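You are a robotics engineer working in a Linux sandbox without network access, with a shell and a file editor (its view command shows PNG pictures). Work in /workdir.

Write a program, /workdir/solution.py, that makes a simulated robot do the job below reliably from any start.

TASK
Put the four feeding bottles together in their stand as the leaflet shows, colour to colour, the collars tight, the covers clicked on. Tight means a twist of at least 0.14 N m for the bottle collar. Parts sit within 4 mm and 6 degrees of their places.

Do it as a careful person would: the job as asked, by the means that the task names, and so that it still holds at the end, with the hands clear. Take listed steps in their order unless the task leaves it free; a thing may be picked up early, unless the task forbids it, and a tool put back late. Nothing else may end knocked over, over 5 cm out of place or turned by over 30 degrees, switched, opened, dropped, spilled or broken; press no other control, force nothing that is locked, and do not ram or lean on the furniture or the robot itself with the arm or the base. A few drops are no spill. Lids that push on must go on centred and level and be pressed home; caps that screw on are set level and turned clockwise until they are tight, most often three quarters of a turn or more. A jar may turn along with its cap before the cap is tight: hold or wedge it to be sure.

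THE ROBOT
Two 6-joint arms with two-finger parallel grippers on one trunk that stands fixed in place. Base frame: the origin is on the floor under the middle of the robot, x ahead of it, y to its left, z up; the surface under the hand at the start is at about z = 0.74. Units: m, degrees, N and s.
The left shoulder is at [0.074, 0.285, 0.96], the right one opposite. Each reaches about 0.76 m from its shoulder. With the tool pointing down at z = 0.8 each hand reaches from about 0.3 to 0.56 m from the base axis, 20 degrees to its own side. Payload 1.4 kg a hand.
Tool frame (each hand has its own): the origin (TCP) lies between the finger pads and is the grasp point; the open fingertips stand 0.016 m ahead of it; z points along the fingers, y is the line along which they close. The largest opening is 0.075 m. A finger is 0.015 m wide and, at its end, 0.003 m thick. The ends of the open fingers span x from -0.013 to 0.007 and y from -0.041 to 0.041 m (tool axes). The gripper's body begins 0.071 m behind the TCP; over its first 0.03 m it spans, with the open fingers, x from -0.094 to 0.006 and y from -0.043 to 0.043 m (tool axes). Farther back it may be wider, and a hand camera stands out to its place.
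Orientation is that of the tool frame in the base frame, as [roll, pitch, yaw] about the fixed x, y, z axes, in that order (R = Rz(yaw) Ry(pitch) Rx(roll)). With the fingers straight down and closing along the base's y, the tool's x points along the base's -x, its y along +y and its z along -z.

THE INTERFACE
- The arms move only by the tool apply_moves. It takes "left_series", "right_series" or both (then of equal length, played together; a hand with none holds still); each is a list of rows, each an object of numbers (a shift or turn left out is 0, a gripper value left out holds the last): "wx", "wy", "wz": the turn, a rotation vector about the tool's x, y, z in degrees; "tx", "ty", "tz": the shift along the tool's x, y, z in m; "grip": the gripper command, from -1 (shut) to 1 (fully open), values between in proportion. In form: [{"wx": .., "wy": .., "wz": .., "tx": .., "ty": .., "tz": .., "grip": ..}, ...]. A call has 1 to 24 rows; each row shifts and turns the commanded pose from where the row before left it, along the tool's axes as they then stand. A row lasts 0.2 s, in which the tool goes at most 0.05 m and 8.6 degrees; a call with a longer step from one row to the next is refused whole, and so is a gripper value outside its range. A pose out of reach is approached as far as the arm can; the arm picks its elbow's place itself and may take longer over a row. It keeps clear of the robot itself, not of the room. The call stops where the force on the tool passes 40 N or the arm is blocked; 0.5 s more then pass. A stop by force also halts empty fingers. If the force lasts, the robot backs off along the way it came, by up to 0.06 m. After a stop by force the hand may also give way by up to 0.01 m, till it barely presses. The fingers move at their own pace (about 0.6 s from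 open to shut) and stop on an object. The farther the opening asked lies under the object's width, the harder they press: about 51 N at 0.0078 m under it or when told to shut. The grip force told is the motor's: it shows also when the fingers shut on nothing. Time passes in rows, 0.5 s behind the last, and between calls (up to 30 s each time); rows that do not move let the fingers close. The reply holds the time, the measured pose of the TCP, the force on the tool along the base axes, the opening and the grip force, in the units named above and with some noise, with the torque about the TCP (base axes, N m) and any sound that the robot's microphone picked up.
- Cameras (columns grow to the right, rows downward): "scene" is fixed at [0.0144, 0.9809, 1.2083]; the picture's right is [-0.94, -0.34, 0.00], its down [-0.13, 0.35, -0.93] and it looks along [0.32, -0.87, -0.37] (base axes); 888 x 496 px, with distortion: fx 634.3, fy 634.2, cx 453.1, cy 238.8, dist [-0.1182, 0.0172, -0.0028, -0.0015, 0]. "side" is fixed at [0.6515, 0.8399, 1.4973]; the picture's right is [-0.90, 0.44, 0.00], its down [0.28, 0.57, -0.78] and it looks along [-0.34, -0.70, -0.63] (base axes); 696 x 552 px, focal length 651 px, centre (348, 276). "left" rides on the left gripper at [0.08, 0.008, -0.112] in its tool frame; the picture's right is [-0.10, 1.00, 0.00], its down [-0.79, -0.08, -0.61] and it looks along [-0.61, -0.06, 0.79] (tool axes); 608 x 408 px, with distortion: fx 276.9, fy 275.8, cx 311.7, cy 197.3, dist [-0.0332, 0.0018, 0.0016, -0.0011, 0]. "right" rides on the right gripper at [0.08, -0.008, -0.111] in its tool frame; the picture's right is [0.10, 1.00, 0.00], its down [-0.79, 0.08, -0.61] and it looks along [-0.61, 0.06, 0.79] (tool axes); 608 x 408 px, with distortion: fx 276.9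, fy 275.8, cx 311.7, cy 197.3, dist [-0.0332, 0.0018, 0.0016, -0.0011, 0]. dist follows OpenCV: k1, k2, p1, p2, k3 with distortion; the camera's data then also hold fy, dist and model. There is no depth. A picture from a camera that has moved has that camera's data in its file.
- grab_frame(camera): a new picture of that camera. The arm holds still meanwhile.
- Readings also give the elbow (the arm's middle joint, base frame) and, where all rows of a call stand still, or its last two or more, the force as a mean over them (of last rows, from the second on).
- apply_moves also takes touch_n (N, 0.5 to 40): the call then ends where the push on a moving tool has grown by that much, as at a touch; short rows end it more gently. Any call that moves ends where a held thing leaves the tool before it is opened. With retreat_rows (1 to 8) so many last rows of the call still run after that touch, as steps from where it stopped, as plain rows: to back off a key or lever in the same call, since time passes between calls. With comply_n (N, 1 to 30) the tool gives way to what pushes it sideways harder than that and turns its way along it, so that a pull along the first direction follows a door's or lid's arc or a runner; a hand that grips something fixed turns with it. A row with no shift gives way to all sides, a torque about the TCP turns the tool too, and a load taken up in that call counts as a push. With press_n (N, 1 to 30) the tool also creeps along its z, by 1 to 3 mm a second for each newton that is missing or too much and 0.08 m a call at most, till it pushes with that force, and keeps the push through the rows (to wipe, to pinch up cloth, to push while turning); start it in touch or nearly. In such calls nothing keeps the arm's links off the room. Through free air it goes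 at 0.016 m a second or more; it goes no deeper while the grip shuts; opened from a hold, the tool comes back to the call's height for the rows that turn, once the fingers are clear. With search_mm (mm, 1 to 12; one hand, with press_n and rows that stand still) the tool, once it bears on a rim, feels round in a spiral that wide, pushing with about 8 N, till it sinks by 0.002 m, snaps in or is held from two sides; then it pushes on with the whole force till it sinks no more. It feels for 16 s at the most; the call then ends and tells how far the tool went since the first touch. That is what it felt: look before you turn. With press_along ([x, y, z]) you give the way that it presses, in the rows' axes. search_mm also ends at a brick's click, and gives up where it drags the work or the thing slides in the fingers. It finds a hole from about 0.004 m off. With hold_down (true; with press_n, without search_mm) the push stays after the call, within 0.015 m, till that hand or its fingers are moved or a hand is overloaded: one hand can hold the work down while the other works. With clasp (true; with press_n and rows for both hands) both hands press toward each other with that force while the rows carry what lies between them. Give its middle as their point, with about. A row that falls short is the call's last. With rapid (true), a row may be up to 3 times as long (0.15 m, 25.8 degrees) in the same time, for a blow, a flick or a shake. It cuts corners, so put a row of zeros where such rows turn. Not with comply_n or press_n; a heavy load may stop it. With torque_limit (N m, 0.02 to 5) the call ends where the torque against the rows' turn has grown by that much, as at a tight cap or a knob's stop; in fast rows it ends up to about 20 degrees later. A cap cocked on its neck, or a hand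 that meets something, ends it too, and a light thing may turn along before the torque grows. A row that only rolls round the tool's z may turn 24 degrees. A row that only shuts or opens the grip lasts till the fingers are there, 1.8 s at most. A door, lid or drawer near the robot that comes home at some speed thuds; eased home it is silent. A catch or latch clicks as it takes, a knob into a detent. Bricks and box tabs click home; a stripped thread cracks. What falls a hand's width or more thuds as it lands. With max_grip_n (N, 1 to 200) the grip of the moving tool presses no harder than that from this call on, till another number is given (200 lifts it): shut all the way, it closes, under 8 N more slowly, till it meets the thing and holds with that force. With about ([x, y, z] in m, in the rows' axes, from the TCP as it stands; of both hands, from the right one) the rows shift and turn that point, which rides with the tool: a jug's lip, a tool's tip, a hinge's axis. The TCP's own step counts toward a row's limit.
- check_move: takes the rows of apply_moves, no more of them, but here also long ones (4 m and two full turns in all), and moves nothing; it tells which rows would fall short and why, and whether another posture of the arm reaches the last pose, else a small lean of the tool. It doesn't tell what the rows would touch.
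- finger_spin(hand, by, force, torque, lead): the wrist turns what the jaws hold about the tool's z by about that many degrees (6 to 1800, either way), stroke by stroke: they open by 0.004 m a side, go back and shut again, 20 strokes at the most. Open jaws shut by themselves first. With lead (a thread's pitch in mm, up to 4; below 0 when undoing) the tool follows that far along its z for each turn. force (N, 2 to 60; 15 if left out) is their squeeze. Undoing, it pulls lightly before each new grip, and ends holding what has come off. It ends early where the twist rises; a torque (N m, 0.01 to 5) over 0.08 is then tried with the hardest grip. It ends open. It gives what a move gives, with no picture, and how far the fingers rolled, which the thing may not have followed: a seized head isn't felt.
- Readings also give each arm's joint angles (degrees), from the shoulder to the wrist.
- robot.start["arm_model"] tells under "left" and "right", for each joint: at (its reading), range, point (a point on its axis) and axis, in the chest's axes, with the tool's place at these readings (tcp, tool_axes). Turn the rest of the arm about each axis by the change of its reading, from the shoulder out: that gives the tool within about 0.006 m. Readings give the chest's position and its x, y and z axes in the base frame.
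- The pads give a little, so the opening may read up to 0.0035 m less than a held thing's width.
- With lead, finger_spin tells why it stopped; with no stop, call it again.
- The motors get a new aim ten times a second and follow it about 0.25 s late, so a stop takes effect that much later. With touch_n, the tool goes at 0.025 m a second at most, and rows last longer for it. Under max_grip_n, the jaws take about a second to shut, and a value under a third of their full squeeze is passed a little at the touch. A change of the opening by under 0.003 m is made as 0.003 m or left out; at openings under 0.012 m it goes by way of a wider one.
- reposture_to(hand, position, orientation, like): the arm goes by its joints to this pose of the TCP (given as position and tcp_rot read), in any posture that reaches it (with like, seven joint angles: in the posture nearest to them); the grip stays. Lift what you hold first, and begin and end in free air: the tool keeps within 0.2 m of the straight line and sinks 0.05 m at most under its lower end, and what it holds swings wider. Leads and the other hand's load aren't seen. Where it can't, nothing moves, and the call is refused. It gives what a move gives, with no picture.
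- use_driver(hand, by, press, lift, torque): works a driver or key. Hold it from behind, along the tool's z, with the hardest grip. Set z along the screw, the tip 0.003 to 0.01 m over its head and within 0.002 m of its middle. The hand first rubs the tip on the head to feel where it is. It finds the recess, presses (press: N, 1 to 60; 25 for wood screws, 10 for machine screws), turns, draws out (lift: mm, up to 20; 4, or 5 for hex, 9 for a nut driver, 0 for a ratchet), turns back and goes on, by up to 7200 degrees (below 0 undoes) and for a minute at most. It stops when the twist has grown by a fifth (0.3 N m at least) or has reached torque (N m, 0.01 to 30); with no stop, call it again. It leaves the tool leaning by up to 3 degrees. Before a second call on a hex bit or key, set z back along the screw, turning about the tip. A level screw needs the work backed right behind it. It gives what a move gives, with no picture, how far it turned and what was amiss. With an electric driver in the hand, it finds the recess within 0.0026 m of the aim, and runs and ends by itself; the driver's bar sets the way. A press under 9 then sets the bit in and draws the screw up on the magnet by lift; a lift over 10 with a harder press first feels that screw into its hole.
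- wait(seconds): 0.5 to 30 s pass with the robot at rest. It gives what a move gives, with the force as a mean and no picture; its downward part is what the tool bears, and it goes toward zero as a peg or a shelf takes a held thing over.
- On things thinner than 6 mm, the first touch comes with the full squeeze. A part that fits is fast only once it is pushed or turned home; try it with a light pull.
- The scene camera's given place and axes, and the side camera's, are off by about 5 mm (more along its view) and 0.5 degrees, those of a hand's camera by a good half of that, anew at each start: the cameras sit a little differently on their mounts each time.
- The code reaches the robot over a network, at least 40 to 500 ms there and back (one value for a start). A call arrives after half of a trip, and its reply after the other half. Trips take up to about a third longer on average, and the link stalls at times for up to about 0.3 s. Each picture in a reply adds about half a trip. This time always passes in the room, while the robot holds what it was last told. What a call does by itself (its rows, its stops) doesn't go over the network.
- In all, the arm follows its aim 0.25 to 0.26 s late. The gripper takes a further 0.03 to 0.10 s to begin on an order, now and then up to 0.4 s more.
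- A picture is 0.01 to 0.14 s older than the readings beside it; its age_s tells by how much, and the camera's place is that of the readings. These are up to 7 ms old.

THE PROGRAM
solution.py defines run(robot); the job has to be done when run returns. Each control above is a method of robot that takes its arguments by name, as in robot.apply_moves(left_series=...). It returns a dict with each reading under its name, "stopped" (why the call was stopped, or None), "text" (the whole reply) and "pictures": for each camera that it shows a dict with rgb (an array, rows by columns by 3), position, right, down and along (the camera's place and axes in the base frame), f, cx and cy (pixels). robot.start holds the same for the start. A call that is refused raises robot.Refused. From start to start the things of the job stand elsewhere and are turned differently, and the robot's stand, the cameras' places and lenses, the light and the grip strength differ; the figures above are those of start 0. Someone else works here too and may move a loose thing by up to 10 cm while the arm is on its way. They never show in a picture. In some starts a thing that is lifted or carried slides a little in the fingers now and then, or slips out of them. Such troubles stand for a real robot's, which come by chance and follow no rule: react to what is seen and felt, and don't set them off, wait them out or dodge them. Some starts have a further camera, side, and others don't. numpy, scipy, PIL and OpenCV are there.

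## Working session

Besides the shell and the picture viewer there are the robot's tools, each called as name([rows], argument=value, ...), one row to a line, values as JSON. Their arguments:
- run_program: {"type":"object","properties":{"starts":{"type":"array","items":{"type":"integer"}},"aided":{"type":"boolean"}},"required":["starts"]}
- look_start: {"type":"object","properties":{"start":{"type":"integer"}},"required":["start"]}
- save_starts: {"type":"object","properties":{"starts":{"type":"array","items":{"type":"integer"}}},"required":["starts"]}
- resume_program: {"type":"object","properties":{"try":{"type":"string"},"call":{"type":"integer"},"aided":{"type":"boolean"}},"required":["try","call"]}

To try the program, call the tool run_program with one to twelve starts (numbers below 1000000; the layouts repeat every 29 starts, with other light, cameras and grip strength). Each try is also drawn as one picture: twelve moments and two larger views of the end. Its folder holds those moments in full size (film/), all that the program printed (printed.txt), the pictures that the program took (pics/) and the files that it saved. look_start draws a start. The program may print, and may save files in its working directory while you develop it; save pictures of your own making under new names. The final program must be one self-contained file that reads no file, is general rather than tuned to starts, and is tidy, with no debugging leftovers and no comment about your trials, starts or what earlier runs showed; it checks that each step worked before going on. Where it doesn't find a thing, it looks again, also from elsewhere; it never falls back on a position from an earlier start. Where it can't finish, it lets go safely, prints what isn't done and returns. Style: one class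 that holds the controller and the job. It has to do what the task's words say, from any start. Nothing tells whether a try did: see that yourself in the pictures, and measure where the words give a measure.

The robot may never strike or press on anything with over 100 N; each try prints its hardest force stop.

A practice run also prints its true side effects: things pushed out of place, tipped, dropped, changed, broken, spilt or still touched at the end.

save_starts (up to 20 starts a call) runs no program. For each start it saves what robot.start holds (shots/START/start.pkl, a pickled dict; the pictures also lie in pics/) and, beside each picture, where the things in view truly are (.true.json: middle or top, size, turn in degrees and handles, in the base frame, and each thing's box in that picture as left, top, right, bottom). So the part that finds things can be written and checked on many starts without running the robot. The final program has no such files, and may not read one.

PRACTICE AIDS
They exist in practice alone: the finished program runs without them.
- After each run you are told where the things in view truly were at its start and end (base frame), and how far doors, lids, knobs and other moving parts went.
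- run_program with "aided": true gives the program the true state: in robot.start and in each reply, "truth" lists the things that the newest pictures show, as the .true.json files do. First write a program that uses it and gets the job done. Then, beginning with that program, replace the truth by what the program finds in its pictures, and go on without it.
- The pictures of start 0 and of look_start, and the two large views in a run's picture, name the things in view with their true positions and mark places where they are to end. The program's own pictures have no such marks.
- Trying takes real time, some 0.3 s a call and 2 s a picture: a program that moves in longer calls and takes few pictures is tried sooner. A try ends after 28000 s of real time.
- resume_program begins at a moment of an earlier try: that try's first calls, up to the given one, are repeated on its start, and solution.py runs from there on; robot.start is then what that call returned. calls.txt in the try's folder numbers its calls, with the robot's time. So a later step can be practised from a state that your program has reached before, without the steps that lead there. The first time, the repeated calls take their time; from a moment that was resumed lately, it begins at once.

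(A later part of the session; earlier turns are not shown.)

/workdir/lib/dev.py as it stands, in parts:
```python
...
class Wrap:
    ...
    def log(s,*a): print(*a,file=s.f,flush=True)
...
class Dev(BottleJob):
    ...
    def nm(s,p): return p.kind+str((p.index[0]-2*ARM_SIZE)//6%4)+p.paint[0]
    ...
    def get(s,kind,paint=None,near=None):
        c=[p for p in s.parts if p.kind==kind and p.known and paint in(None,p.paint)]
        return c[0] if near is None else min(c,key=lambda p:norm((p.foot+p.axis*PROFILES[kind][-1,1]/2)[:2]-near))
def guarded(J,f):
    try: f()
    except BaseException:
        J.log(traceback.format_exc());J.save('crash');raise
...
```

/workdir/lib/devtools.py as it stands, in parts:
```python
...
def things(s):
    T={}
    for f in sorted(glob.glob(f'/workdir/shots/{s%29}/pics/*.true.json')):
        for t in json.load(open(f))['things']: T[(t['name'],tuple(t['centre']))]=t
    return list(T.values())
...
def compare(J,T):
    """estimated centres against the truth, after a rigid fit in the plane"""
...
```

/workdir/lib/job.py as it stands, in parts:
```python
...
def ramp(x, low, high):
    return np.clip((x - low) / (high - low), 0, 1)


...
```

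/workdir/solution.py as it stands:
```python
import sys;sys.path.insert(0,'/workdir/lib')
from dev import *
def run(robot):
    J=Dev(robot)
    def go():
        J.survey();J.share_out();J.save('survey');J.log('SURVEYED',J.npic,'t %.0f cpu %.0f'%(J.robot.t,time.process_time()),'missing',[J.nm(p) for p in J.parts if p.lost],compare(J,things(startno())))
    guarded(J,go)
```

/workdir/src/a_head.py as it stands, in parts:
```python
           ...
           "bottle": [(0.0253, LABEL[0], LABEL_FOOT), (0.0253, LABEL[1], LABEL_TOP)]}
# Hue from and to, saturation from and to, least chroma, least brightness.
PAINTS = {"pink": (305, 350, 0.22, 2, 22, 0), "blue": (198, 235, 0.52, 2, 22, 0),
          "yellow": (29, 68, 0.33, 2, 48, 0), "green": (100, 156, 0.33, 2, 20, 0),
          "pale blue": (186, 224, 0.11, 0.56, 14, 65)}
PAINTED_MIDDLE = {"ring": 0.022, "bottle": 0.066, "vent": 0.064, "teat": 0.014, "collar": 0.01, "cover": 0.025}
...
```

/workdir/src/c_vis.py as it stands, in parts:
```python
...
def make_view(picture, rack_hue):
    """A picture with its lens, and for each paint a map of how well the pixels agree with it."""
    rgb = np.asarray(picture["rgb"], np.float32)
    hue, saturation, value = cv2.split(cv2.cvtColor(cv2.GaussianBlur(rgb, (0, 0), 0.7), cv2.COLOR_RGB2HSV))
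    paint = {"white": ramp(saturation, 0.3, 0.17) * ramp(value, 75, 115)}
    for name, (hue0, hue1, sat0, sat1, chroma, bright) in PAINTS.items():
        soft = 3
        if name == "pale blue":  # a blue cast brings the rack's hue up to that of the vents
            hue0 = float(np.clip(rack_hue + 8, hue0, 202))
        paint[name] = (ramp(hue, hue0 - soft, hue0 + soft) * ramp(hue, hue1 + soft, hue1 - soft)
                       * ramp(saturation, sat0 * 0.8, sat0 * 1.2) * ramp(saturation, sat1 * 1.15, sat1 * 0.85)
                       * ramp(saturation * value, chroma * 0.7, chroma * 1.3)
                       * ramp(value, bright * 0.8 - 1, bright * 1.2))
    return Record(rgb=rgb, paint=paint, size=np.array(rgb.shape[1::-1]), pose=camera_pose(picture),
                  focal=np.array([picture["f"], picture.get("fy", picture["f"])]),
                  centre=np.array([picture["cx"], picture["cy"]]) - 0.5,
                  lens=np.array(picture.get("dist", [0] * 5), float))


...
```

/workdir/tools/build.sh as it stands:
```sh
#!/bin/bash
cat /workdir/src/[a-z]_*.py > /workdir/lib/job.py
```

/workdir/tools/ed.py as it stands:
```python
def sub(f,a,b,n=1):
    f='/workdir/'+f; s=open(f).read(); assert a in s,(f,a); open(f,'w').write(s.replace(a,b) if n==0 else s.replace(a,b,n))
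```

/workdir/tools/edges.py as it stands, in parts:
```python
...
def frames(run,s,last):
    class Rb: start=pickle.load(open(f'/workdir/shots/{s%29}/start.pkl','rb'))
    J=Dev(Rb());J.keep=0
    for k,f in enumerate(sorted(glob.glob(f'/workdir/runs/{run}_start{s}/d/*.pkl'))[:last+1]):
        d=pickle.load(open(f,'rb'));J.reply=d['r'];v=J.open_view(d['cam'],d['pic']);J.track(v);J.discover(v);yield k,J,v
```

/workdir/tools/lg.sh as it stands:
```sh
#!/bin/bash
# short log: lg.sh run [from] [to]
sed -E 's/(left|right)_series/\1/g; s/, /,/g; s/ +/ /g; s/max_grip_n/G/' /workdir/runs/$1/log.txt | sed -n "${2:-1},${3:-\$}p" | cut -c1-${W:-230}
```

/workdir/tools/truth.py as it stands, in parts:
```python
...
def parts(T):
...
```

View /workdir/v/a.jpg

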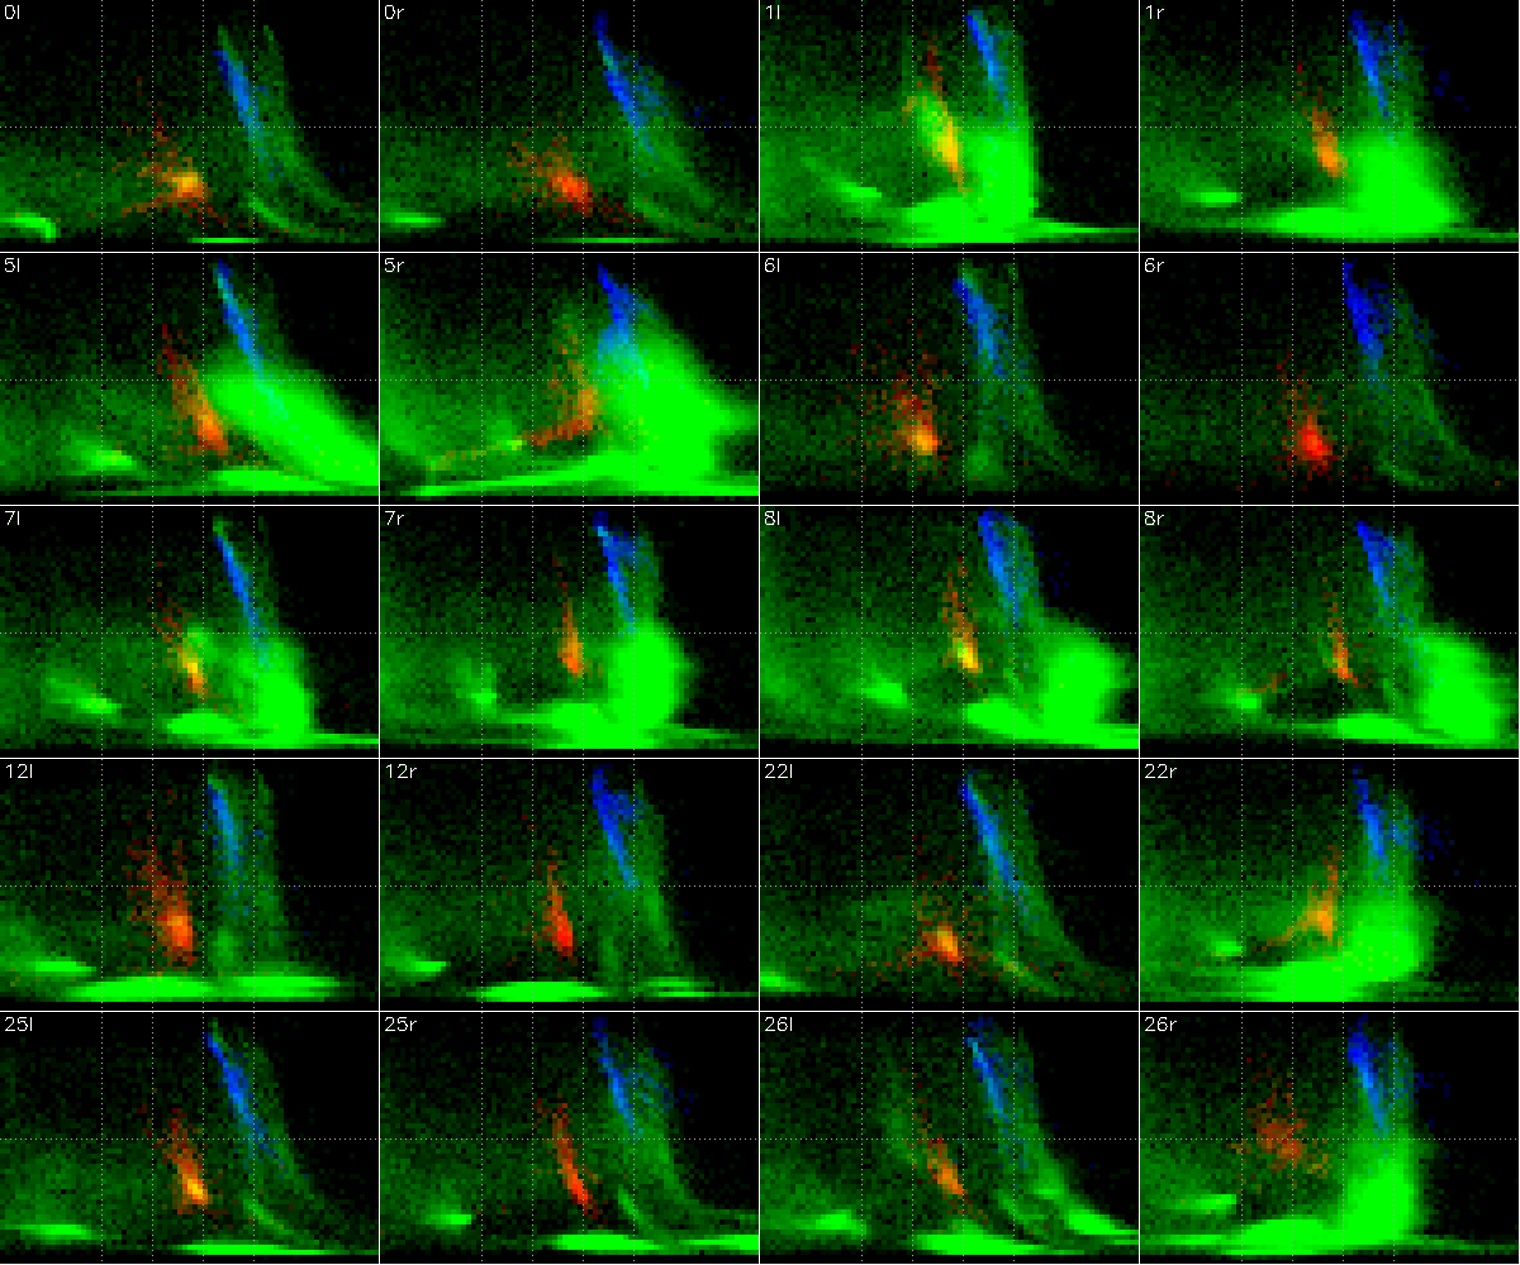

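```bash
cd /workdir; python3 - <<'E'
import sys;sys.path.insert(0,'tools')
from ed import sub
sub('src/a_head.py','''# Hue from and to, saturation from and to, least chroma, least brightness.
PAINTS = {"pink": (305, 350, 0.22, 2, 22, 0), "blue": (198, 235, 0.52, 2, 22, 0),
          "yellow": (29, 68, 0.33, 2, 48, 0), "green": (100, 156, 0.33, 2, 20, 0),
          "pale blue": (186, 224, 0.11, 0.56, 14, 65)}''','''# Hue from and to, saturation from and to, least chroma, least brightness. Pale blue looks deeper in the shade.
PAINTS = [("pink", 305, 350, 0.22, 2, 22, 0), ("blue", 204, 235, 0.52, 2, 22, 0),
          ("yellow", 29, 68, 0.33, 2, 48, 0), ("green", 100, 156, 0.33, 2, 20, 0),
          ("pale blue", 186, 221, 0.11, 0.56, 14, 65), ("pale blue", 183, 209, 0.35, 2, 13, 25)]''')
sub('src/c_vis.py','''    for name, (hue0, hue1, sat0, sat1, chroma, bright) in PAINTS.items():
        soft = 3
        if name == "pale blue":  # a blue cast brings the rack's hue up to that of the vents
            hue0 = float(np.clip(rack_hue + 8, hue0, 202))
        paint[name] = (ramp(hue, hue0 - soft, hue0 + soft) * ramp(hue, hue1 + soft, hue1 - soft)
                       * ramp(saturation, sat0 * 0.8, sat0 * 1.2) * ramp(saturation, sat1 * 1.15, sat1 * 0.85)
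                       * ramp(saturation * value, chroma * 0.7, chroma * 1.3)
                       * ramp(value, bright * 0.8 - 1, bright * 1.2))''','''    for name, hue0, hue1, sat0, sat1, chroma, bright in PAINTS:
        if name == "pale blue":  # a blue cast brings the rack's hue up to that of the vents
            hue0 += float(np.clip(rack_hue - 178, 0, 16))
        agreement = (ramp(hue, hue0 - 3, hue0 + 3) * ramp(hue, hue1 + 3, hue1 - 3)
                     * ramp(saturation, sat0 * 0.8, sat0 * 1.2) * ramp(saturation, sat1 * 1.15, sat1 * 0.85)
                     * ramp(saturation * value, chroma * 0.7, chroma * 1.3)
                     * ramp(value, bright * 0.8 - 1, bright * 1.2))
        paint[name] = np.maximum(agreement, paint.get(name, 0))''')
E
tools/build.sh; cat > tools/surv.py <<'E'
import sys;sys.path.insert(0,'/workdir/tools')
from edges import *
from multiprocessing import Pool
def one(s):
    M={};first={}
    for k,J,v in frames(sys.argv[1],s,23):
        for p in J.parts:
            if p.known and p.share>.6 and p.shown>25: M.setdefault(p.kind,[]).append(p.match)
    return '%d missing %s %s\n    %s'%(s,[(p.kind,p.paint,p.known) for p in J.parts if p.lost],' '.join('%s %d:%d/%d'%(k[:3],len(m),*np.percentile(m,[5,50])*100) for k,m in M.items()),compare(J,things(s)))
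for r in Pool(2).map(one,list(map(int,sys.argv[2:]))): print(r)
E
python3 tools/surv.py 023 0 1 5 6 7 8 12 22 25 26
```

```text
0 missing [] rin 47:82/95 ven 26:70/87 tea 18:85/100 col 24:87/97 cov 20:72/92 bot 14:88/96
    shift [-5.85 -4.43 -0.07] turn -0.44 err b1.6 v1.2 t0.8 b1.9 v1.3 t1.1 b1.8 v0.7 t1.7 b2.1 v1.5 t1.7 c1.9 c2.0 c1.6 miss []
1 missing [] rin 48:81/96 bot 31:94/97 ven 36:75/95 col 33:85/97 cov 22:74/95 tea 9:97/100
    shift [-2.67  4.02 -0.12] turn 0.31 err b1.8 v1.3 t1.1 b1.0 v1.3 t0.8 b2.1 v1.0 t1.4 b1.3 v1.0 t2.4 c1.1 c1.1 c1.0 miss []
5 missing [] rin 46:87/96 ven 28:56/84 tea 35:90/100 cov 25:85/96 col 30:91/100 bot 21:63/95
    shift [-3.4  -4.34 -0.06] turn -0.44 err b0.9 v1.2 t0.3 b1.0 v0.5 t1.0 b1.2 v1.5 t0.7 b0.7 v0.1 t0.8 c1.5 c0.7 c0.6 miss []
6 missing [] rin 39:86/97 bot 31:90/95 ven 35:73/89 tea 24:86/97 col 20:87/96 cov 15:69/96
    shift [ 4.89 -0.05 -0.16] turn -0.27 err b1.3 v1.8 t1.2 b0.9 v1.3 t1.7 b2.5 v1.1 t0.7 b2.4 v0.9 t1.4 c1.2 c1.6 c2.7 miss []
7 missing [('vent', 'pale blue', True)] rin 48:90/96 bot 24:87/95 tea 19:87/97 cov 32:77/94 ven 24:50/79 col 15:84/95
    shift [ 5.77 -1.26 -0.1 ] turn -0.23 err b1.0 t0.5 b1.4 v1.4 t1.3 b0.8 v1.4 t0.8 b1.3 v0.8 t1.1 c1.0 c0.2 c2.4 miss ['vent']
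8 missing [('vent', 'pale blue', False)] rin 48:93/98 ven 23:67/87 tea 37:90/100 col 29:93/100 cov 26:84/93 bot 17:92/96
    shift [-11.88  -2.06  -0.12] turn -0.01 err b1.6 v0.8 t1.0 b0.8 v1.1 t0.4 b0.7 t0.7 b1.0 v0.9 t0.5 c1.2 c1.1 c0.5 miss ['vent']
12 missing [] rin 50:92/98 ven 32:83/93 tea 22:94/100 cov 22:84/98 col 25:85/96 bot 20:79/95
    shift [-1.14 -4.56 -0.12] turn -0.73 err b1.2 v1.3 t1.3 b1.0 v0.5 t0.4 b1.1 v0.7 t0.9 b1.3 v0.6 t0.3 c0.7 c0.7 c1.4 miss []
22 missing [] rin 48:81/96 bot 23:93/96 ven 30:60/84 tea 26:81/100 cov 38:80/95 col 24:81/95
    shift [ 2.35 -4.29  0.05] turn -0.26 err b2.0 v1.1 t0.7 b0.6 v1.1 t0.6 b1.8 v0.5 t1.8 b2.3 v1.2 t1.4 c1.5 c1.1 c1.6 miss []
25 missing [] rin 48:79/96 ven 29:64/90 tea 32:88/100 col 26:91/97 cov 22:84/96 bot 22:92/96
    shift [ 8.07 -0.4  -0.14] turn 0.27 err b0.3 v1.2 t0.4 b1.0 v0.8 t1.0 b0.5 v0.6 t0.3 b1.7 v0.9 t0.9 c0.9 c0.2 c1.9 miss []
26 missing [] rin 48:88/97 ven 19:78/92 tea 16:87/100 col 18:88/95 cov 16:76/94 bot 25:88/96
    shift [-2.34  3.11 -0.05] turn 0.45 err b0.5 v1.0 t1.1 b0.8 v2.3 t0.7 b1.4 v0.5 t1.2 b1.1 v1.1 t1.4 c1.2 c1.0 c0.6 miss []
```

```bash
cd /workdir; cat > tools/full.py <<'E'
import sys;sys.path.insert(0,'/workdir/lib')
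from dev import *
def run(robot):
    J=Dev(robot)
    guarded(J,J.run);J.log('END t %.0f cpu %.0f pics %d calls %d'%(J.robot.t,time.process_time(),J.npic,J.robot.n),'not done',[J.nm(p) for p in J.parts[4:] if not p.done])
E
cp tools/full.py solution.py
```

```text
(no output)
```

run_program(starts=[0,22], aided=true)

```text
start 0: the program ran to its end; ended at 1603 s after 997 calls; force stops 0; side effects: none; picture: runs/024_start0/film.png
truly, at the start (base frame, m): bottle stand middle [0.485, 0.007, 0.758], turned 92.0 degrees; feeding bottle middle [0.377, 0.393, 0.802], turned 113.0 degrees; vent tube middle [0.35, 0.144, 0.751], turned 105.0 degrees; latex teat middle [0.261, -0.043, 0.76], turned -26.0 degrees; feeding bottle middle [0.267, 0.358, 0.802], turned 8.0 degrees; vent tube middle [0.261, 0.285, 0.755], turned -76.0 degrees; latex teat middle [0.266, -0.214, 0.76], turned -95.0 degrees; feeding bottle middle [0.33, 0.531, 0.802], turned 142.0 degrees; vent tube middle [0.315, 0.022, 0.751], turned -99.0 degrees; latex teat middle [0.255, -0.343, 0.76], turned -34.0 degrees; feeding bottle middle [0.578, 0.316, 0.802], turned 16.0 degrees; vent tube middle [0.218, 0.085, 0.751], turned -172.0 degrees; latex teat middle [0.429, -0.444, 0.76], turned -121.0 degrees; bottle collar middle [0.461, -0.371, 0.75], turned 150.0 degrees; teat cover middle [0.522, -0.462, 0.765], turned -146.0 degrees; bottle collar middle [0.592, -0.362, 0.75], turned -1.0 degrees
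truly, at the end (base frame, m): bottle stand middle [0.486, 0.007, 0.758], turned 92.0 degrees; feeding bottle middle [0.486, -0.129, 0.81], turned 143.0 degrees; vent tube middle [0.479, 0.053, 0.831], turned 104.0 degrees; latex teat middle [0.477, 0.144, 0.894], turned -122.0 degrees; feeding bottle middle [0.542, -0.096, 0.78], turned 66.0 degrees; vent tube middle [0.478, 0.143, 0.831], turned -46.0 degrees; latex teat middle [0.48, 0.053, 0.894], turned -29.0 degrees; feeding bottle middle [0.48, 0.052, 0.81], turned 80.0 degrees; vent tube middle [0.486, -0.129, 0.831], turned 158.0 degrees; latex teat middle [0.255, -0.343, 0.76], turned -34.0 degrees; feeding bottle middle [0.477, 0.143, 0.81], turned -164.0 degrees; vent tube middle [0.218, 0.085, 0.751], turned -172.0 degrees; latex teat middle [0.487, -0.128, 0.894], turned 6.0 degrees; bottle collar middle [0.486, -0.129, 0.87], turned 88.0 degrees; teat cover middle [0.486, -0.129, 0.896], turned -106.0 degrees; bottle collar middle [0.592, -0.362, 0.75], turned -1.0 degrees
The bottle for the blue ring: the left arm was stopped: stopped in row 21 (left hand): the held thing left the tool; the commanded pose is now the measured one.
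The bottle for the blue ring: it is nowhere to be seen.
The bottle for the blue ring: it is nowhere to be seen.
The teat for the yellow ring: it does not show in the fingers.
The left hand is not free yet: it does not show in the fingers.
The teat for the pink ring: it is not where it was.
The cover for the green ring: no hand can press it.
The cover for the yellow ring: no hand can press it.
The cover for the yellow ring: no hand can press it.
The cover for the green ring: no hand can press it.
The cover for the yellow ring: no hand can press it.
The cover for the green ring: no hand can press it.
The cover for the yellow ring: no hand can press it.
The cover for the green ring: no hand can press it.
The cover for the yellow ring: no hand can press it.
The cover for the green ring: no hand can press it.
The cover for the yellow ring: no hand can press it.
The cover for the green ring: no hand can press it.
The cover for the yellow ring: no hand can press it.
The cover for the green ring: no hand can press it.
The cover for the yellow ring: no hand can press it.
The cover for the green ring: no hand can press it.
The cover for the yellow ring: no hand can press it.
The cover for the green ring: no hand can press it.
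Not done: a blue bottle, a pale blue vent, a yellow teat, a blue collar, a blue cover, a yellow cover, a green cover.

start 22: the program ran to its end; ended at 5132 s after 3060 calls; force stops 0; side effects: none; picture: runs/024_start22/film.png
truly, at the start (base frame, m): bottle stand middle [0.44, 0.033, 0.758], turned -90.0 degrees; feeding bottle middle [0.412, 0.493, 0.802], turned 90.0 degrees; vent tube middle [0.32, 0.506, 0.751], turned -10.0 degrees; latex teat middle [0.29, 0.01, 0.76], turned -180.0 degrees; feeding bottle middle [0.566, 0.144, 0.802], turned 53.0 degrees; vent tube middle [0.357, 0.097, 0.751], turned 142.0 degrees; latex teat middle [0.23, -0.014, 0.76], turned 25.0 degrees; feeding bottle middle [0.479, 0.369, 0.802], turned 11.0 degrees; vent tube middle [0.194, 0.272, 0.751], turned 82.0 degrees; latex teat middle [0.26, -0.274, 0.76], turned 38.0 degrees; feeding bottle middle [0.66, 0.409, 0.802], turned -83.0 degrees; vent tube middle [0.367, -0.026, 0.755], turned -92.0 degrees; latex teat middle [0.227, -0.077, 0.76], turned 113.0 degrees; bottle collar middle [0.343, -0.256, 0.75], turned 108.0 degrees; teat cover middle [0.552, 0.049, 0.765], turned 159.0 degrees; bottle collar middle [0.428, -0.315, 0.75], turned 2.0 degrees
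truly, at the end (base frame, m): bottle stand middle [0.44, 0.034, 0.758], turned -91.0 degrees; feeding bottle middle [0.397, 0.211, 0.787], turned 19.0 degrees; vent tube middle [0.383, 0.223, 0.777], turned -128.0 degrees; latex teat middle [0.338, 0.259, 0.752], turned 75.0 degrees; feeding bottle middle [0.444, 0.079, 0.81], turned 43.0 degrees; vent tube middle [0.442, -0.011, 0.831], turned 165.0 degrees; latex teat middle [0.259, 0.534, 0.76], turned 135.0 degrees; feeding bottle middle [0.442, -0.011, 0.81], turned -58.0 degrees; vent tube middle [0.194, 0.272, 0.751], turned 82.0 degrees; latex teat middle [0.441, -0.102, 0.894], turned -57.0 degrees; feeding bottle middle [0.44, -0.102, 0.81], turned 146.0 degrees; vent tube middle [0.441, -0.102, 0.831], turned 30.0 degrees; latex teat middle [0.253, -0.091, 0.76], turned 113.0 degrees; bottle collar middle [0.355, 0.245, 0.762], turned -100.0 degrees; teat cover middle [0.552, 0.049, 0.765], turned 159.0 degrees; bottle collar middle [0.428, -0.315, 0.75], turned 2.0 degrees
The vent for the green ring: it does not show in the fingers.
The vent for the blue ring: it is nowhere to be seen.
The teat for the yellow ring: it does not show in the fingers.
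The right hand is not free yet: it does not show in the fingers.
The collar for the pink ring: it does not come tight.
The collar for the green ring: it does not come tight.
The collar for the pink ring: no hand can turn it.
The collar for the green ring: it does not come tight.
The collar for the pink ring: it does not come tight.
The collar for the green ring: no hand can turn it.
The collar for the pink ring: it does not come tight.
The collar for the green ring: no hand can turn it.
The collar for the pink ring: it does not come tight.
The collar for the green ring: no hand can turn it.
The collar for the pink ring: the fingers have missed it.
The collar for the green ring: no hand can turn it.
The collar for the pink ring: the teat does not sit in its place.
The teat for the pink ring: it does not show in the fingers.
The left hand is not free yet: it does not show in the fingers.
The collar for the green ring: it does not come tight.
The left hand is not free yet: it does not show in the fingers.
The collar for the green ring: it does not come tight.
The left hand is not free yet: it does not show in the fingers.
The collar for the green ring: it does not come tight.
The left hand is not free yet: it does not show in the fingers.
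Not done: a pale blue vent, a yellow teat, a yellow teat, a yellow teat, a pink collar, a blue collar, a yellow collar, a green collar, a pink cover, a blue cover, a yellow cover, a green cover.
```

```bash
cd /workdir; grep -vE "^  #|^  look|^CHECK" runs/024_start0/log.txt | sed -E 's/ +/ /g; s/\[ /[/g' | cut -c1-150 | head -130
```

```text
STEP bottle3g ring green setbacks 0 t 115 cpu 16 [582.55 323.62 739.98] [0. 0. 1.]
 PLAN 1.7 left z [0.42 0.07 -0.91] lean 25 None cpu 0.4
 HOLD bottle3g [39.05 0.26 84.04] [-42.78 -0.05 -90.39] m1.00 s0.77 g48.9
 HOLD bottle3g [38.53 0.29 84.22] [-42.23 -0.06 -90.65] m0.89 s0.66 g48.9
 HOLD bottle3g [38.55 0.34 83.7 ] [-42.01 -0.03 -90.75] m0.89 s0.63 g48.9
 LETGO bottle3g [-0.54 -0.02 0.92] [0.32 0.15 100. ]
 VERIFY bottle3g [0.33 -0.27 0.11] [0.08 0. 100. ] m0.92 s0.68
STEP bottle1b ring blue setbacks 0 t 148 cpu 18 [269.31 363.5 740.04] [0. 0. 1.]
 PLAN 1.8 left z [0.32 -0.38 -0.87] lean 30 None cpu 0.4
 HOLD bottle1b [44.1 0.93 80.24] [-50.71 -0.81 -86.18] m0.95 s0.77 g49.1
TROUBLE bottle1b RuntimeError('the left arm was stopped: stopped in row 21 (left hand): the held thing left the tool; the commanded pose is now the me
 LETGO bottle1b [2.89 3.06 53.35] [-0.5 -0.17 100. ]
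STEP bottle2y ring yellow setbacks 0 t 173 cpu 20 [330.34 536.78 740. ] [0. 0. 1.]
 PLAN 1.6 left z [0.26 0.22 -0.94] lean 20 None cpu 0.3
 HOLD bottle2y [29.5 -0.05 86.89] [-34.19 0.3 -93.97] m0.96 s0.75 g48.1
 HOLD bottle2y [29.12 -0.04 87.11] [-33.86 0.28 -94.09] m0.98 s0.65 g48.1
 HOLD bottle2y [29.09 0.01 87.05] [-33.83 0.21 -94.1 ] m0.98 s0.58 g48.1
 LETGO bottle2y [0.62 -0.03 0.35] [-0.24 -0.31 100. ]
 VERIFY bottle2y [-0.28 -0.31 0.14] [-0.32 0.12 100. ] m0.81 s0.68
STEP bottle0p ring pink setbacks 0 t 208 cpu 22 [379.13 399.41 739.98] [0. 0. 1.]
 PLAN 1.8 left z [0.6 0.22 -0.77] lean 40 None cpu 0.4
 HOLD bottle0p [57.28 0.46 71.39] [-65.17 -0.29 -75.85] m0.98 s0.78 g48.9
 HOLD bottle0p [57.07 0.45 71.72] [-64.93 -0.39 -76.05] m0.99 s0.74 g48.9
 HOLD bottle0p [56.91 0.48 71.83] [-64.72 -0.44 -76.23] m0.97 s0.72 g48.9
 LETGO bottle0p [0.54 -0.39 0.1 ] [-0.19 0.12 100. ]
 VERIFY bottle0p [0.71 -0.1 0.22] [0.08 -0.2 100. ] m0.94 s0.60
STEP bottle1b ring blue setbacks 1 t 242 cpu 24 [492.32 -28.83 740. ] [-0.01 -0. 1. ]
TROUBLE bottle1b RuntimeError('it is nowhere to be seen') []
STEP bottle1b ring blue setbacks 5 t 348 cpu 31 [492.32 -28.83 740. ] [-0.01 -0. 1. ]
TROUBLE bottle1b RuntimeError('it is nowhere to be seen') []
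STEP vent0p ring pink setbacks 0 t 452 cpu 39 [367.84 19.4 744.19] [-0.98 0.15 0.14]
 PLAN 4.6 right z [0.01 -0.17 -0.98] lean 80 None cpu 0.3
 HOLD vent0p [89.3 0.37 23.89] [-98.82 0.32 -15.32] m0.93 s0.63 g31.7
 HOLD vent0p [88.84 0.36 23.99] [-98.87 0.13 -14.96] m0.84 s0.64 g31.7
 HOLD vent0p [88.63 0.37 23.51] [-98.91 0.25 -14.73] m0.83 s0.39 g31.7
 LETGO vent0p [1.93 0.84 6.31] [-1.65 -1.04 99.98]
 VERIFY vent0p [-0.1 0.12 -0.34] [5.33 0.43 99.86] m0.80 s0.22
STEP vent1p ring yellow setbacks 0 t 492 cpu 40 [308.35 138.43 744.74] [0.96 0.23 0.13]
 PLAN 6.3 left z [0.49 -0.05 -0.87] lean 110 (array([0.44, 0.41, 0.74]), array([0.17, -0.98, 0.14])) cpu 0.4
 HOLD vent1p [87.93 0.14 -21.19] [-93.64 -0.13 35.1 ] m0.95 s0.64 g32.0
 HOLD vent1p [87.34 0.13 -20.74] [-93.47 -0.09 35.53] m0.97 s0.64 g32.0
 HOLD vent1p [87.04 0.1 -20.52] [-93.4 -0.1 35.73] m0.98 s0.65 g32.0
 LETGO vent1p [-44.78 350.44 -40.59] [17.2 -97.41 14.68]
STEP vent1p ring yellow setbacks 0.5 t 526 cpu 43 [440.59 411.79 744.38] [0.19 -0.97 0.14]
 PLAN 3.7 left z [-0.02 0.12 -0.99] lean 75 None cpu 0.2
 HOLD vent1p [89.36 1.81 31.73] [-96.98 -2.23 -24.28] m0.92 s0.62 g31.7
 HOLD vent1p [89.49 1.87 31.15] [-97.06 -2.37 -23.95] m0.85 s0.62 g31.7
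 HOLD vent1p [93.39 0.68 31.72] [-97.33 -1.5 -22.92] m0.89 s0.41 g31.7
 LETGO vent1p [2.54 -0.7 2.36] [-1.92 0.27 99.98]
 VERIFY vent1p [0.01 0.22 0.02] [-1.79 1.61 99.97] m0.86 s0.34
STEP vent3p ring green setbacks 0 t 558 cpu 44 [311.99 301.62 751.86] [-0.97 -0.24 0.05]
 PLAN 7.0 left z [-0.17 0.14 -0.98] lean 95 (array([0.44, 0.38, 0.74]), array([-0.5 , -0.86, 0.14])) cpu 0.3
 HOLD vent3p [-90.29 2.77 2.77] [99.67 -3.12 7.48] m0.95 s0.77 g32.0
 HOLD vent3p [-90.62 2.8 3.22] [99.66 -3.13 7.59] m0.88 s0.77 g31.7
 HOLD vent3p [-90.69 2.79 3.34] [99.69 -3.21 7.2 ] m0.90 s0.77 g31.7
 LETGO vent3p [-42.23 226.63 -42.6 ] [-49.06 -85.82 15.08]
STEP vent3p ring green setbacks 0.5 t 586 cpu 46 [441.08 375.31 742.08] [-0.5 -0.86 0.14]
 PLAN 3.8 left z [0.19 0.32 -0.93] lean 60 None cpu 0.3
 HOLD vent3p [79.09 0.4 54.32] [-86.92 -0.78 -49.44] m0.98 s0.67 g31.7
 HOLD vent3p [81.32 -0.09 55.79] [-87.15 -0.38 -49.04] m0.95 s0.66 g31.7
 HOLD vent3p [81.49 -0.04 55.69] [-87.62 -0.44 -48.2 ] m0.82 s0.44 g31.7
 LETGO vent3p [5.51 -1.16 5.73] [-1.83 0.49 99.98]
 VERIFY vent3p [-0.65 0.14 0.23] [-0.38 0.22 100. ] m0.91 s0.33
STEP teat0y ring green setbacks 0 t 620 cpu 49 [268.78 -39.55 740.11] [0. 0. 1.]
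 PLAN 2.9 left z [0.13 -0.22 -0.97] lean 15 None cpu 0.6
 HOLD teat0y [5.21 -0. 20.59] [-29.47 -0.48 -95.56] m0.61 s0.65 g21.1
 HOLD teat0y [4.88 0.13 20.66] [-28.56 -0.38 -95.83] m0.74 s0.62 g21.1
 HOLD teat0y [4.84 0.24 20.28] [-27.23 -0.38 -96.22] m0.67 s0.61 g21.1
 LETGO teat0y [0.41 0.17 2.75] [-0.36 0.14 100. ]
 VERIFY teat0y [-1.22 -0.16 0.57] [0.94 -0.34 100. ] m0.89 s1.00
STEP teat1y ring yellow setbacks 0 t 654 cpu 52 [275.03 -210.74 740.28] [0. 0. 1.]
 PLAN 3.1 left z [0.14 -0.4 -0.91] lean 25 None cpu 0.4
 HOLD teat1y [7.77 0. 18.09] [-42.77 0. -90.39] m0.24 s0.68 g25.5
TROUBLE teat1y RuntimeError('it does not show in the fingers') ['bring', 'pick', 'check_hold', 'check_hold']
 HOLD teat1y [7.77 0. 18.09] [-42.77 0. -90.39] m0.21 s0.66 g25.5
STEP teat3y ring pink setbacks 0 t 676 cpu 53 [440.07 -439.39 740.44] [0. 0. 1.]
 PLAN 2.9 right z [0.32 -0.12 -0.94] lean 20 None cpu 0.5
TROUBLE teat3y RuntimeError('it is not where it was') ['bring', 'pick']
 HOLD teat1y [5.83 -0.95 18.1 ] [-38.04 2.84 -92.44] m0.48 s0.65 g25.5
 HOLD teat1y [5.59 -1.16 17.97] [-35.72 3.58 -93.33] m0.49 s0.63 g25.5
 LETGO teat1y [-217.27 453.22 -133.43] [0.39 0.83 100. ]
STEP teat3y ring pink setbacks 1 t 705 cpu 55 [440.34 -439.48 740.44] [0. 0. 1.]
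 PLAN 2.9 right z [0.3 -0.17 -0.94] lean 20 None cpu 0.3
 HOLD teat3y [8.25 0.22 18.45] [-38.97 0.34 -92.09] m0.78 s0.62 g21.3
 HOLD teat3y [8.59 0.23 19.2 ] [-41.74 0.9 -90.87] m0.83 s0.65 g21.3
 HOLD teat3y [8.71 0.3 19.65] [-44.31 1.18 -89.64] m0.81 s0.64 g21.3
 LETGO teat3y [0.62 1.12 -0.98] [-0.79 -0.22 100. ]
 VERIFY teat3y [0.09 -0.5 0.84] [-0.46 0.32 100. ] m0.93 s1.00
STEP teat1y ring yellow setbacks 1 t 738 cpu 58 [269.04 512.87 740.03] [0. 0. 1.]
 PLAN 3.1 left z [0.12 0.32 -0.94] lean 20 None cpu 0.4
 HOLD teat1y [7.27 -0.12 20.43] [-36.71 0.26 -93.02] m0.70 s0.64 g20.8
 HOLD teat1y [7.32 -0.08 20.64] [-39.01 0.19 -92.08] m0.69 s0.66 g20.8
 HOLD teat1y [7.94 -0.02 20.1 ] [-41.65 0. -90.91] m0.72 s0.65 g20.8
 LETGO teat1y [-0.23 -1.74 4.12] [-0.51 0.75 100. ]
 VERIFY teat1y [-0.24 0.62 1.74] [4.64 -2.35 99.86] m0.93 s1.00
STEP collar0p ring pink setbacks 0 t 773 cpu 61 [471.8 -366.42 740.01] [0. 0. 1.]
 PLAN 2.5 right z [0.34 -0.06 -0.94] lean 20 None cpu 0.5
 HOLD collar0p [7.66 0.38 18.92] [-35.28 -0.29 -93.57] m0.95 s0.77 g46.8
 HOLD collar0p [7.53 0.46 19.27] [-35.32 -0.26 -93.55] m0.83 s0.77 g46.8
 HOLD collar0p [7.49 0.49 19.36] [-35.23 -0.18 -93.59] m0.80 s0.77 g46.8
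 LETGO collar0p [-0.57 -0.72 0.95] [0.34 0.27 100. ]
 VERIFY collar0p [-0.93 -0.67 2.2 ] [-0.87 -0.03 100. ] m0.93 s0.78
 VERIFY teat3y [1.44 0.15 -0.77] [0.07 0.73 100. ] m0.91 s0.53
 STROKE right cost 7.3 angle 150 z [-0.06 0.34 -0.94] lean [-0. -0. 0.]
 STROKE right cost 5.2 angle 70 z [0.13 0.22 -0.97] lean [-8.99 -0.33 0. ]
 VERIFY collar0p [-0.26 -0.35 -3.22] [0.04 -0.94 100. ] m0.92 s0.75
STEP collar3g ring green setbacks 0 t 946 cpu 71 [375.8 -164.06 739.58] [0. 0. 1.]
 PLAN 2.8 left z [0.27 -0.32 -0.91] lean 25 None cpu 0.5
 HOLD collar3g [9.35 0.02 18.17] [-43.34 0.19 -90.12] m0.99 s0.78 g46.5
 HOLD collar3g [9.5 0.03 18.02] [-43.79 0.17 -89.9 ] m0.97 s0.79 g46.5
 HOLD collar3g [9.61 0.03 17.89] [-44.04 0.24 -89.78] m1.00 s0.79 g46.5
 LETGO collar3g [0.12 -0.21 2.03] [-0.36 -0.43 100. ]
 VERIFY collar3g [-1.08 0.11 1.64] [0.16 0.66 100. ] m0.95 s0.79
 VERIFY teat0y [0.2 -0.41 -0.83] [0.52 -0.1 100. ] m0.72 s0.55
 STROKE left cost 6.6 angle 210 z [0.02 0.09 -1. ] lean [0. 0. -0.]
 STROKE left cost 5.4 angle 70 z [0.22 0.13 -0.97] lean [-8.99 -0.37 0. ]
 VERIFY collar3g [-0.23 -0.71 -3.09] [-0.64 -1.08 99.99] m0.98 s0.74
STEP collar2y ring yellow setbacks 0 t 1221 cpu 78 [244.06 -135.87 739.55] [0. 0. 1.]
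 PLAN 2.8 left z [-0.07 -0.42 -0.91] lean 25 None cpu 0.5
 HOLD collar2y [8.71 -0.1 18.96] [-42.71 -0.28 -90.42] m0.97 s0.78 g46.3
 HOLD collar2y [9.2 -0.01 18.43] [-43.52 -0.42 -90.03] m0.86 s0.74 g46.3
 HOLD collar2y [9.27 -0.02 18.21] [-43.24 -0.33 -90.17] m0.87 s0.69 g46.3
 LETGO collar2y [0.62 -0.32 1.42] [-0.13 -0.01 100. ]
 VERIFY collar2y [-0.44 0.15 1.33] [0.28 -1.75 99.98] m0.75 s0.79
 VERIFY teat1y [0.27 0.28 -0.59] [4.18 -2.05 99.89] m0.64 s0.36
 STROKE left cost 7.6 angle 130 z [0.38 0.32 -0.87] lean [0. 0. -0.]
 STROKE left cost 5.6 angle 70 z [0.34 0. -0.94] lean [8.99 0.35 -0. ]
 VERIFY collar2y [-0.12 0.01 -2.9 ] [-2.2 0.01 99.98] m0.66 s0.66
STEP cover0p ring pink setbacks 0 t 1426 cpu 87 [535.28 -455.36 740.15] [0. 0. 1.]
 PLAN 2.4 right z [0.4 -0.14 -0.91] lean 25 None cpu 0.4
```

```bash
cd /workdir; grep -n "STEP" runs/024_start0/log.txt | head -5; n=$(grep -n "STEP bottle1b" runs/024_start0/log.txt | head -1 | cut -d: -f1); W=330 tools/lg.sh 024_start0 $n $((n+32))
```

```text
66:STEP bottle3g ring green setbacks 0 t 115 cpu 16 [582.55 323.62 739.98] [0. 0. 1.]
98:STEP bottle1b ring blue setbacks 0 t 148 cpu 18 [269.31 363.5  740.04] [0. 0. 1.]
120:STEP bottle2y ring yellow setbacks 0 t 173 cpu 20 [330.34 536.78 740.  ] [0. 0. 1.]
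156:STEP bottle0p ring pink setbacks 0 t 208 cpu 22 [379.13 399.41 739.98] [0. 0. 1.]
191:STEP bottle1b ring blue setbacks 1 t 242 cpu 24 [492.32 -28.83 740.  ] [-0.01 -0.    1.  ]
STEP bottle1b ring blue setbacks 0 t 148 cpu 18 [269.31 363.5 740.04] [0. 0. 1.]
 PLAN 1.8 left z [ 0.32 -0.38 -0.87] lean 30 None cpu 0.4
 #89 150.5 left=1 G=200 [0.4778,0.1426,0.8785] [-177.7,23.1,161.5] F[-0.4,0.1,-1.2] T[-0.01,-0.02,-0.03] g67.9/0
 #90 153.7 left=12 [0.2479,0.383,0.8863] [-176.9,30.8,133.1] F[-0.1,-0.3,1.8] T[-0.01,0.03,0.06] g67.9/0
 look 36 #91 left riny100 ring93 botp97 botb97 botg97 venp72 venp87 venp100 venp72 teay100
 #92 155.7 left=4 [0.2573,0.3665,0.8562] [-176.8,31.1,132.5] F[-0.4,1.7,0.5] T[0.01,0.03,-0.03] g67.9/0
 #93 156.6 left=1 [0.2584,0.366,0.8535] [-176.9,31.1,132.5] F[0.7,0.4,1.2] T[-0.03,0.07,0.04] g67.9/0
 look 37 #94 left rinb72 riny100 ring87 botp97 botb96 botg88 venp64 venp93 venp61 teay87
 #95 158.2 left=2 [0.2655,0.3566,0.8355] [-176.6,31.1,132.5] F[-2.1,1.4,0.7] T[-0.04,0.0,-0.07] g67.9/0
 #96 159.1 left=1 [0.2652,0.3562,0.8316] [-176.4,30.6,132.7] F[0.0,1.2,0.2] T[-0.03,-0.01,0.01] g67.9/0
 #97 160.8 left=1 G=30 [0.2653,0.3559,0.8309] [-176.6,30.7,132.7] F[2.6,1.5,0.7] T[0.02,0.02,0.04] g49.1/30
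 #98 162.1 left=3 [0.2649,0.3557,0.8781] [-176.2,30.6,132.9] F[-0.4,-0.2,-1.1] T[0.03,0.0,0.0] g49.1/30
 look 38 #99 left botp98 botb95 venp65 venp46 venp100 venp87 teay100
 HOLD bottle1b [44.1 0.93 80.24] [-50.71 -0.81 -86.18] m0.95 s0.77 g49.1
 #100 167.9 left=21 [0.4837,-0.0318,0.8908] [-176.9,29.3,152.3] F[4.1,-2.0,1.2] T[0.0,0.07,-0.04] g25.2/0 heard: thud stopped in row 21 (left hand): the held thing left the tool; the commanded pose is now the measured one heard=thud
TROUBLE bottle1b RuntimeError('the left arm was stopped: stopped in row 21 (left hand): the held thing left the tool; the commanded pose is now the measured one') ['bring','put','travel','go']
 #101 169.1 wait seconds=0.5 [0.484,-0.0318,0.8926] [-176.9,29.3,152.2] F[5.3,-4.2,-0.3] T[0.03,0.08,-0.03] g0.0/40 [0.2206,-0.5213,1.02] [-179.8,10.1,124.9] F[-0.6,0.8,-0.1] T[0.01,-0.03,0.02] g74.9/0
 LETGO bottle1b [ 2.89 3.06 53.35] [ -0.5 -0.17 100. ]
 #102 170.4 left=1 G=200 [0.4835,-0.0316,0.8899] [-176.9,29.2,152.1] F[0.9,-0.3,0.2] T[0.01,0.01,-0.02] g68.1/0
 #103 171.8 left=3 [0.4836,-0.0298,0.9355] [-177.0,29.0,152.2] F[6.8,-6.2,1.5] T[0.06,0.06,-0.03] g68.1/0
 #104 173.1 wait seconds=0.5 [0.4832,-0.0305,0.9352] [-177.0,28.9,152.1] F[1.6,-0.7,-0.4] T[0.02,0.04,-0.01] g68.1/0 [0.2205,-0.5214,1.02] [-179.8,10.2,124.9] F[-0.4,0.2,-0.2] T[0.03,-0.01,0.0] g74.9/0
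CHECKPOINT 104 104
STEP bottle2y ring yellow setbacks 0 t 173 cpu 20 [330.34 536.78 740. ] [0. 0. 1.]
 PLAN 1.6 left z [ 0.26 0.22 -0.94] lean 20 None cpu 0.3
 #105 174.7 left=1 G=200 [0.4832,-0.0305,0.9352] [-177.0,28.9,152.1] F[1.8,-1.5,0.5] T[0.03,-0.02,0.0] g68.1/0
 #106 179.0 left=18 [0.3178,0.5112,0.8912] [-178.6,18.5,-138.5] F[-0.2,-1.4,0.1] T[0.0,-0.02,0.06] g68.1/0
 look 39 #107 left botp97 boty83
 #108 180.8 left=4 [0.3254,0.5218,0.8601] [-178.7,18.9,-138.7] F[-0.9,-0.7,0.7] T[0.01,0.02,0.05] g68.1/0
 #109 181.7 left=1 [0.3256,0.5227,0.8558] [-178.7,18.9,-138.6] F[0.3,-0.8,0.3] T[-0.03,0.04,0.02] g68.1/0
 look 40 #110 left botp96 boty89
 #111 183.1 left=2 [0.3302,0.5274,0.8342] [-178.8,18.6,-138.7] F[-0.2,-0.6,0.8] T[-0.04,0.01,0.01] g68.1/0
 #112 184.0 left=1 [0.3302,0.5283,0.8308] [-178.9,18.5,-138.6] F[-2.8,-2.4,0.4] T[-0.04,0.05,0.05] g68.1/0
 #113 185.5 left=1 G=30 [0.3307,0.5283,0.8309] [-178.4,18.3,-138.7] F[3.3,1.2,1.7] T[-0.05,0.06,0.04] g48.1/29
```

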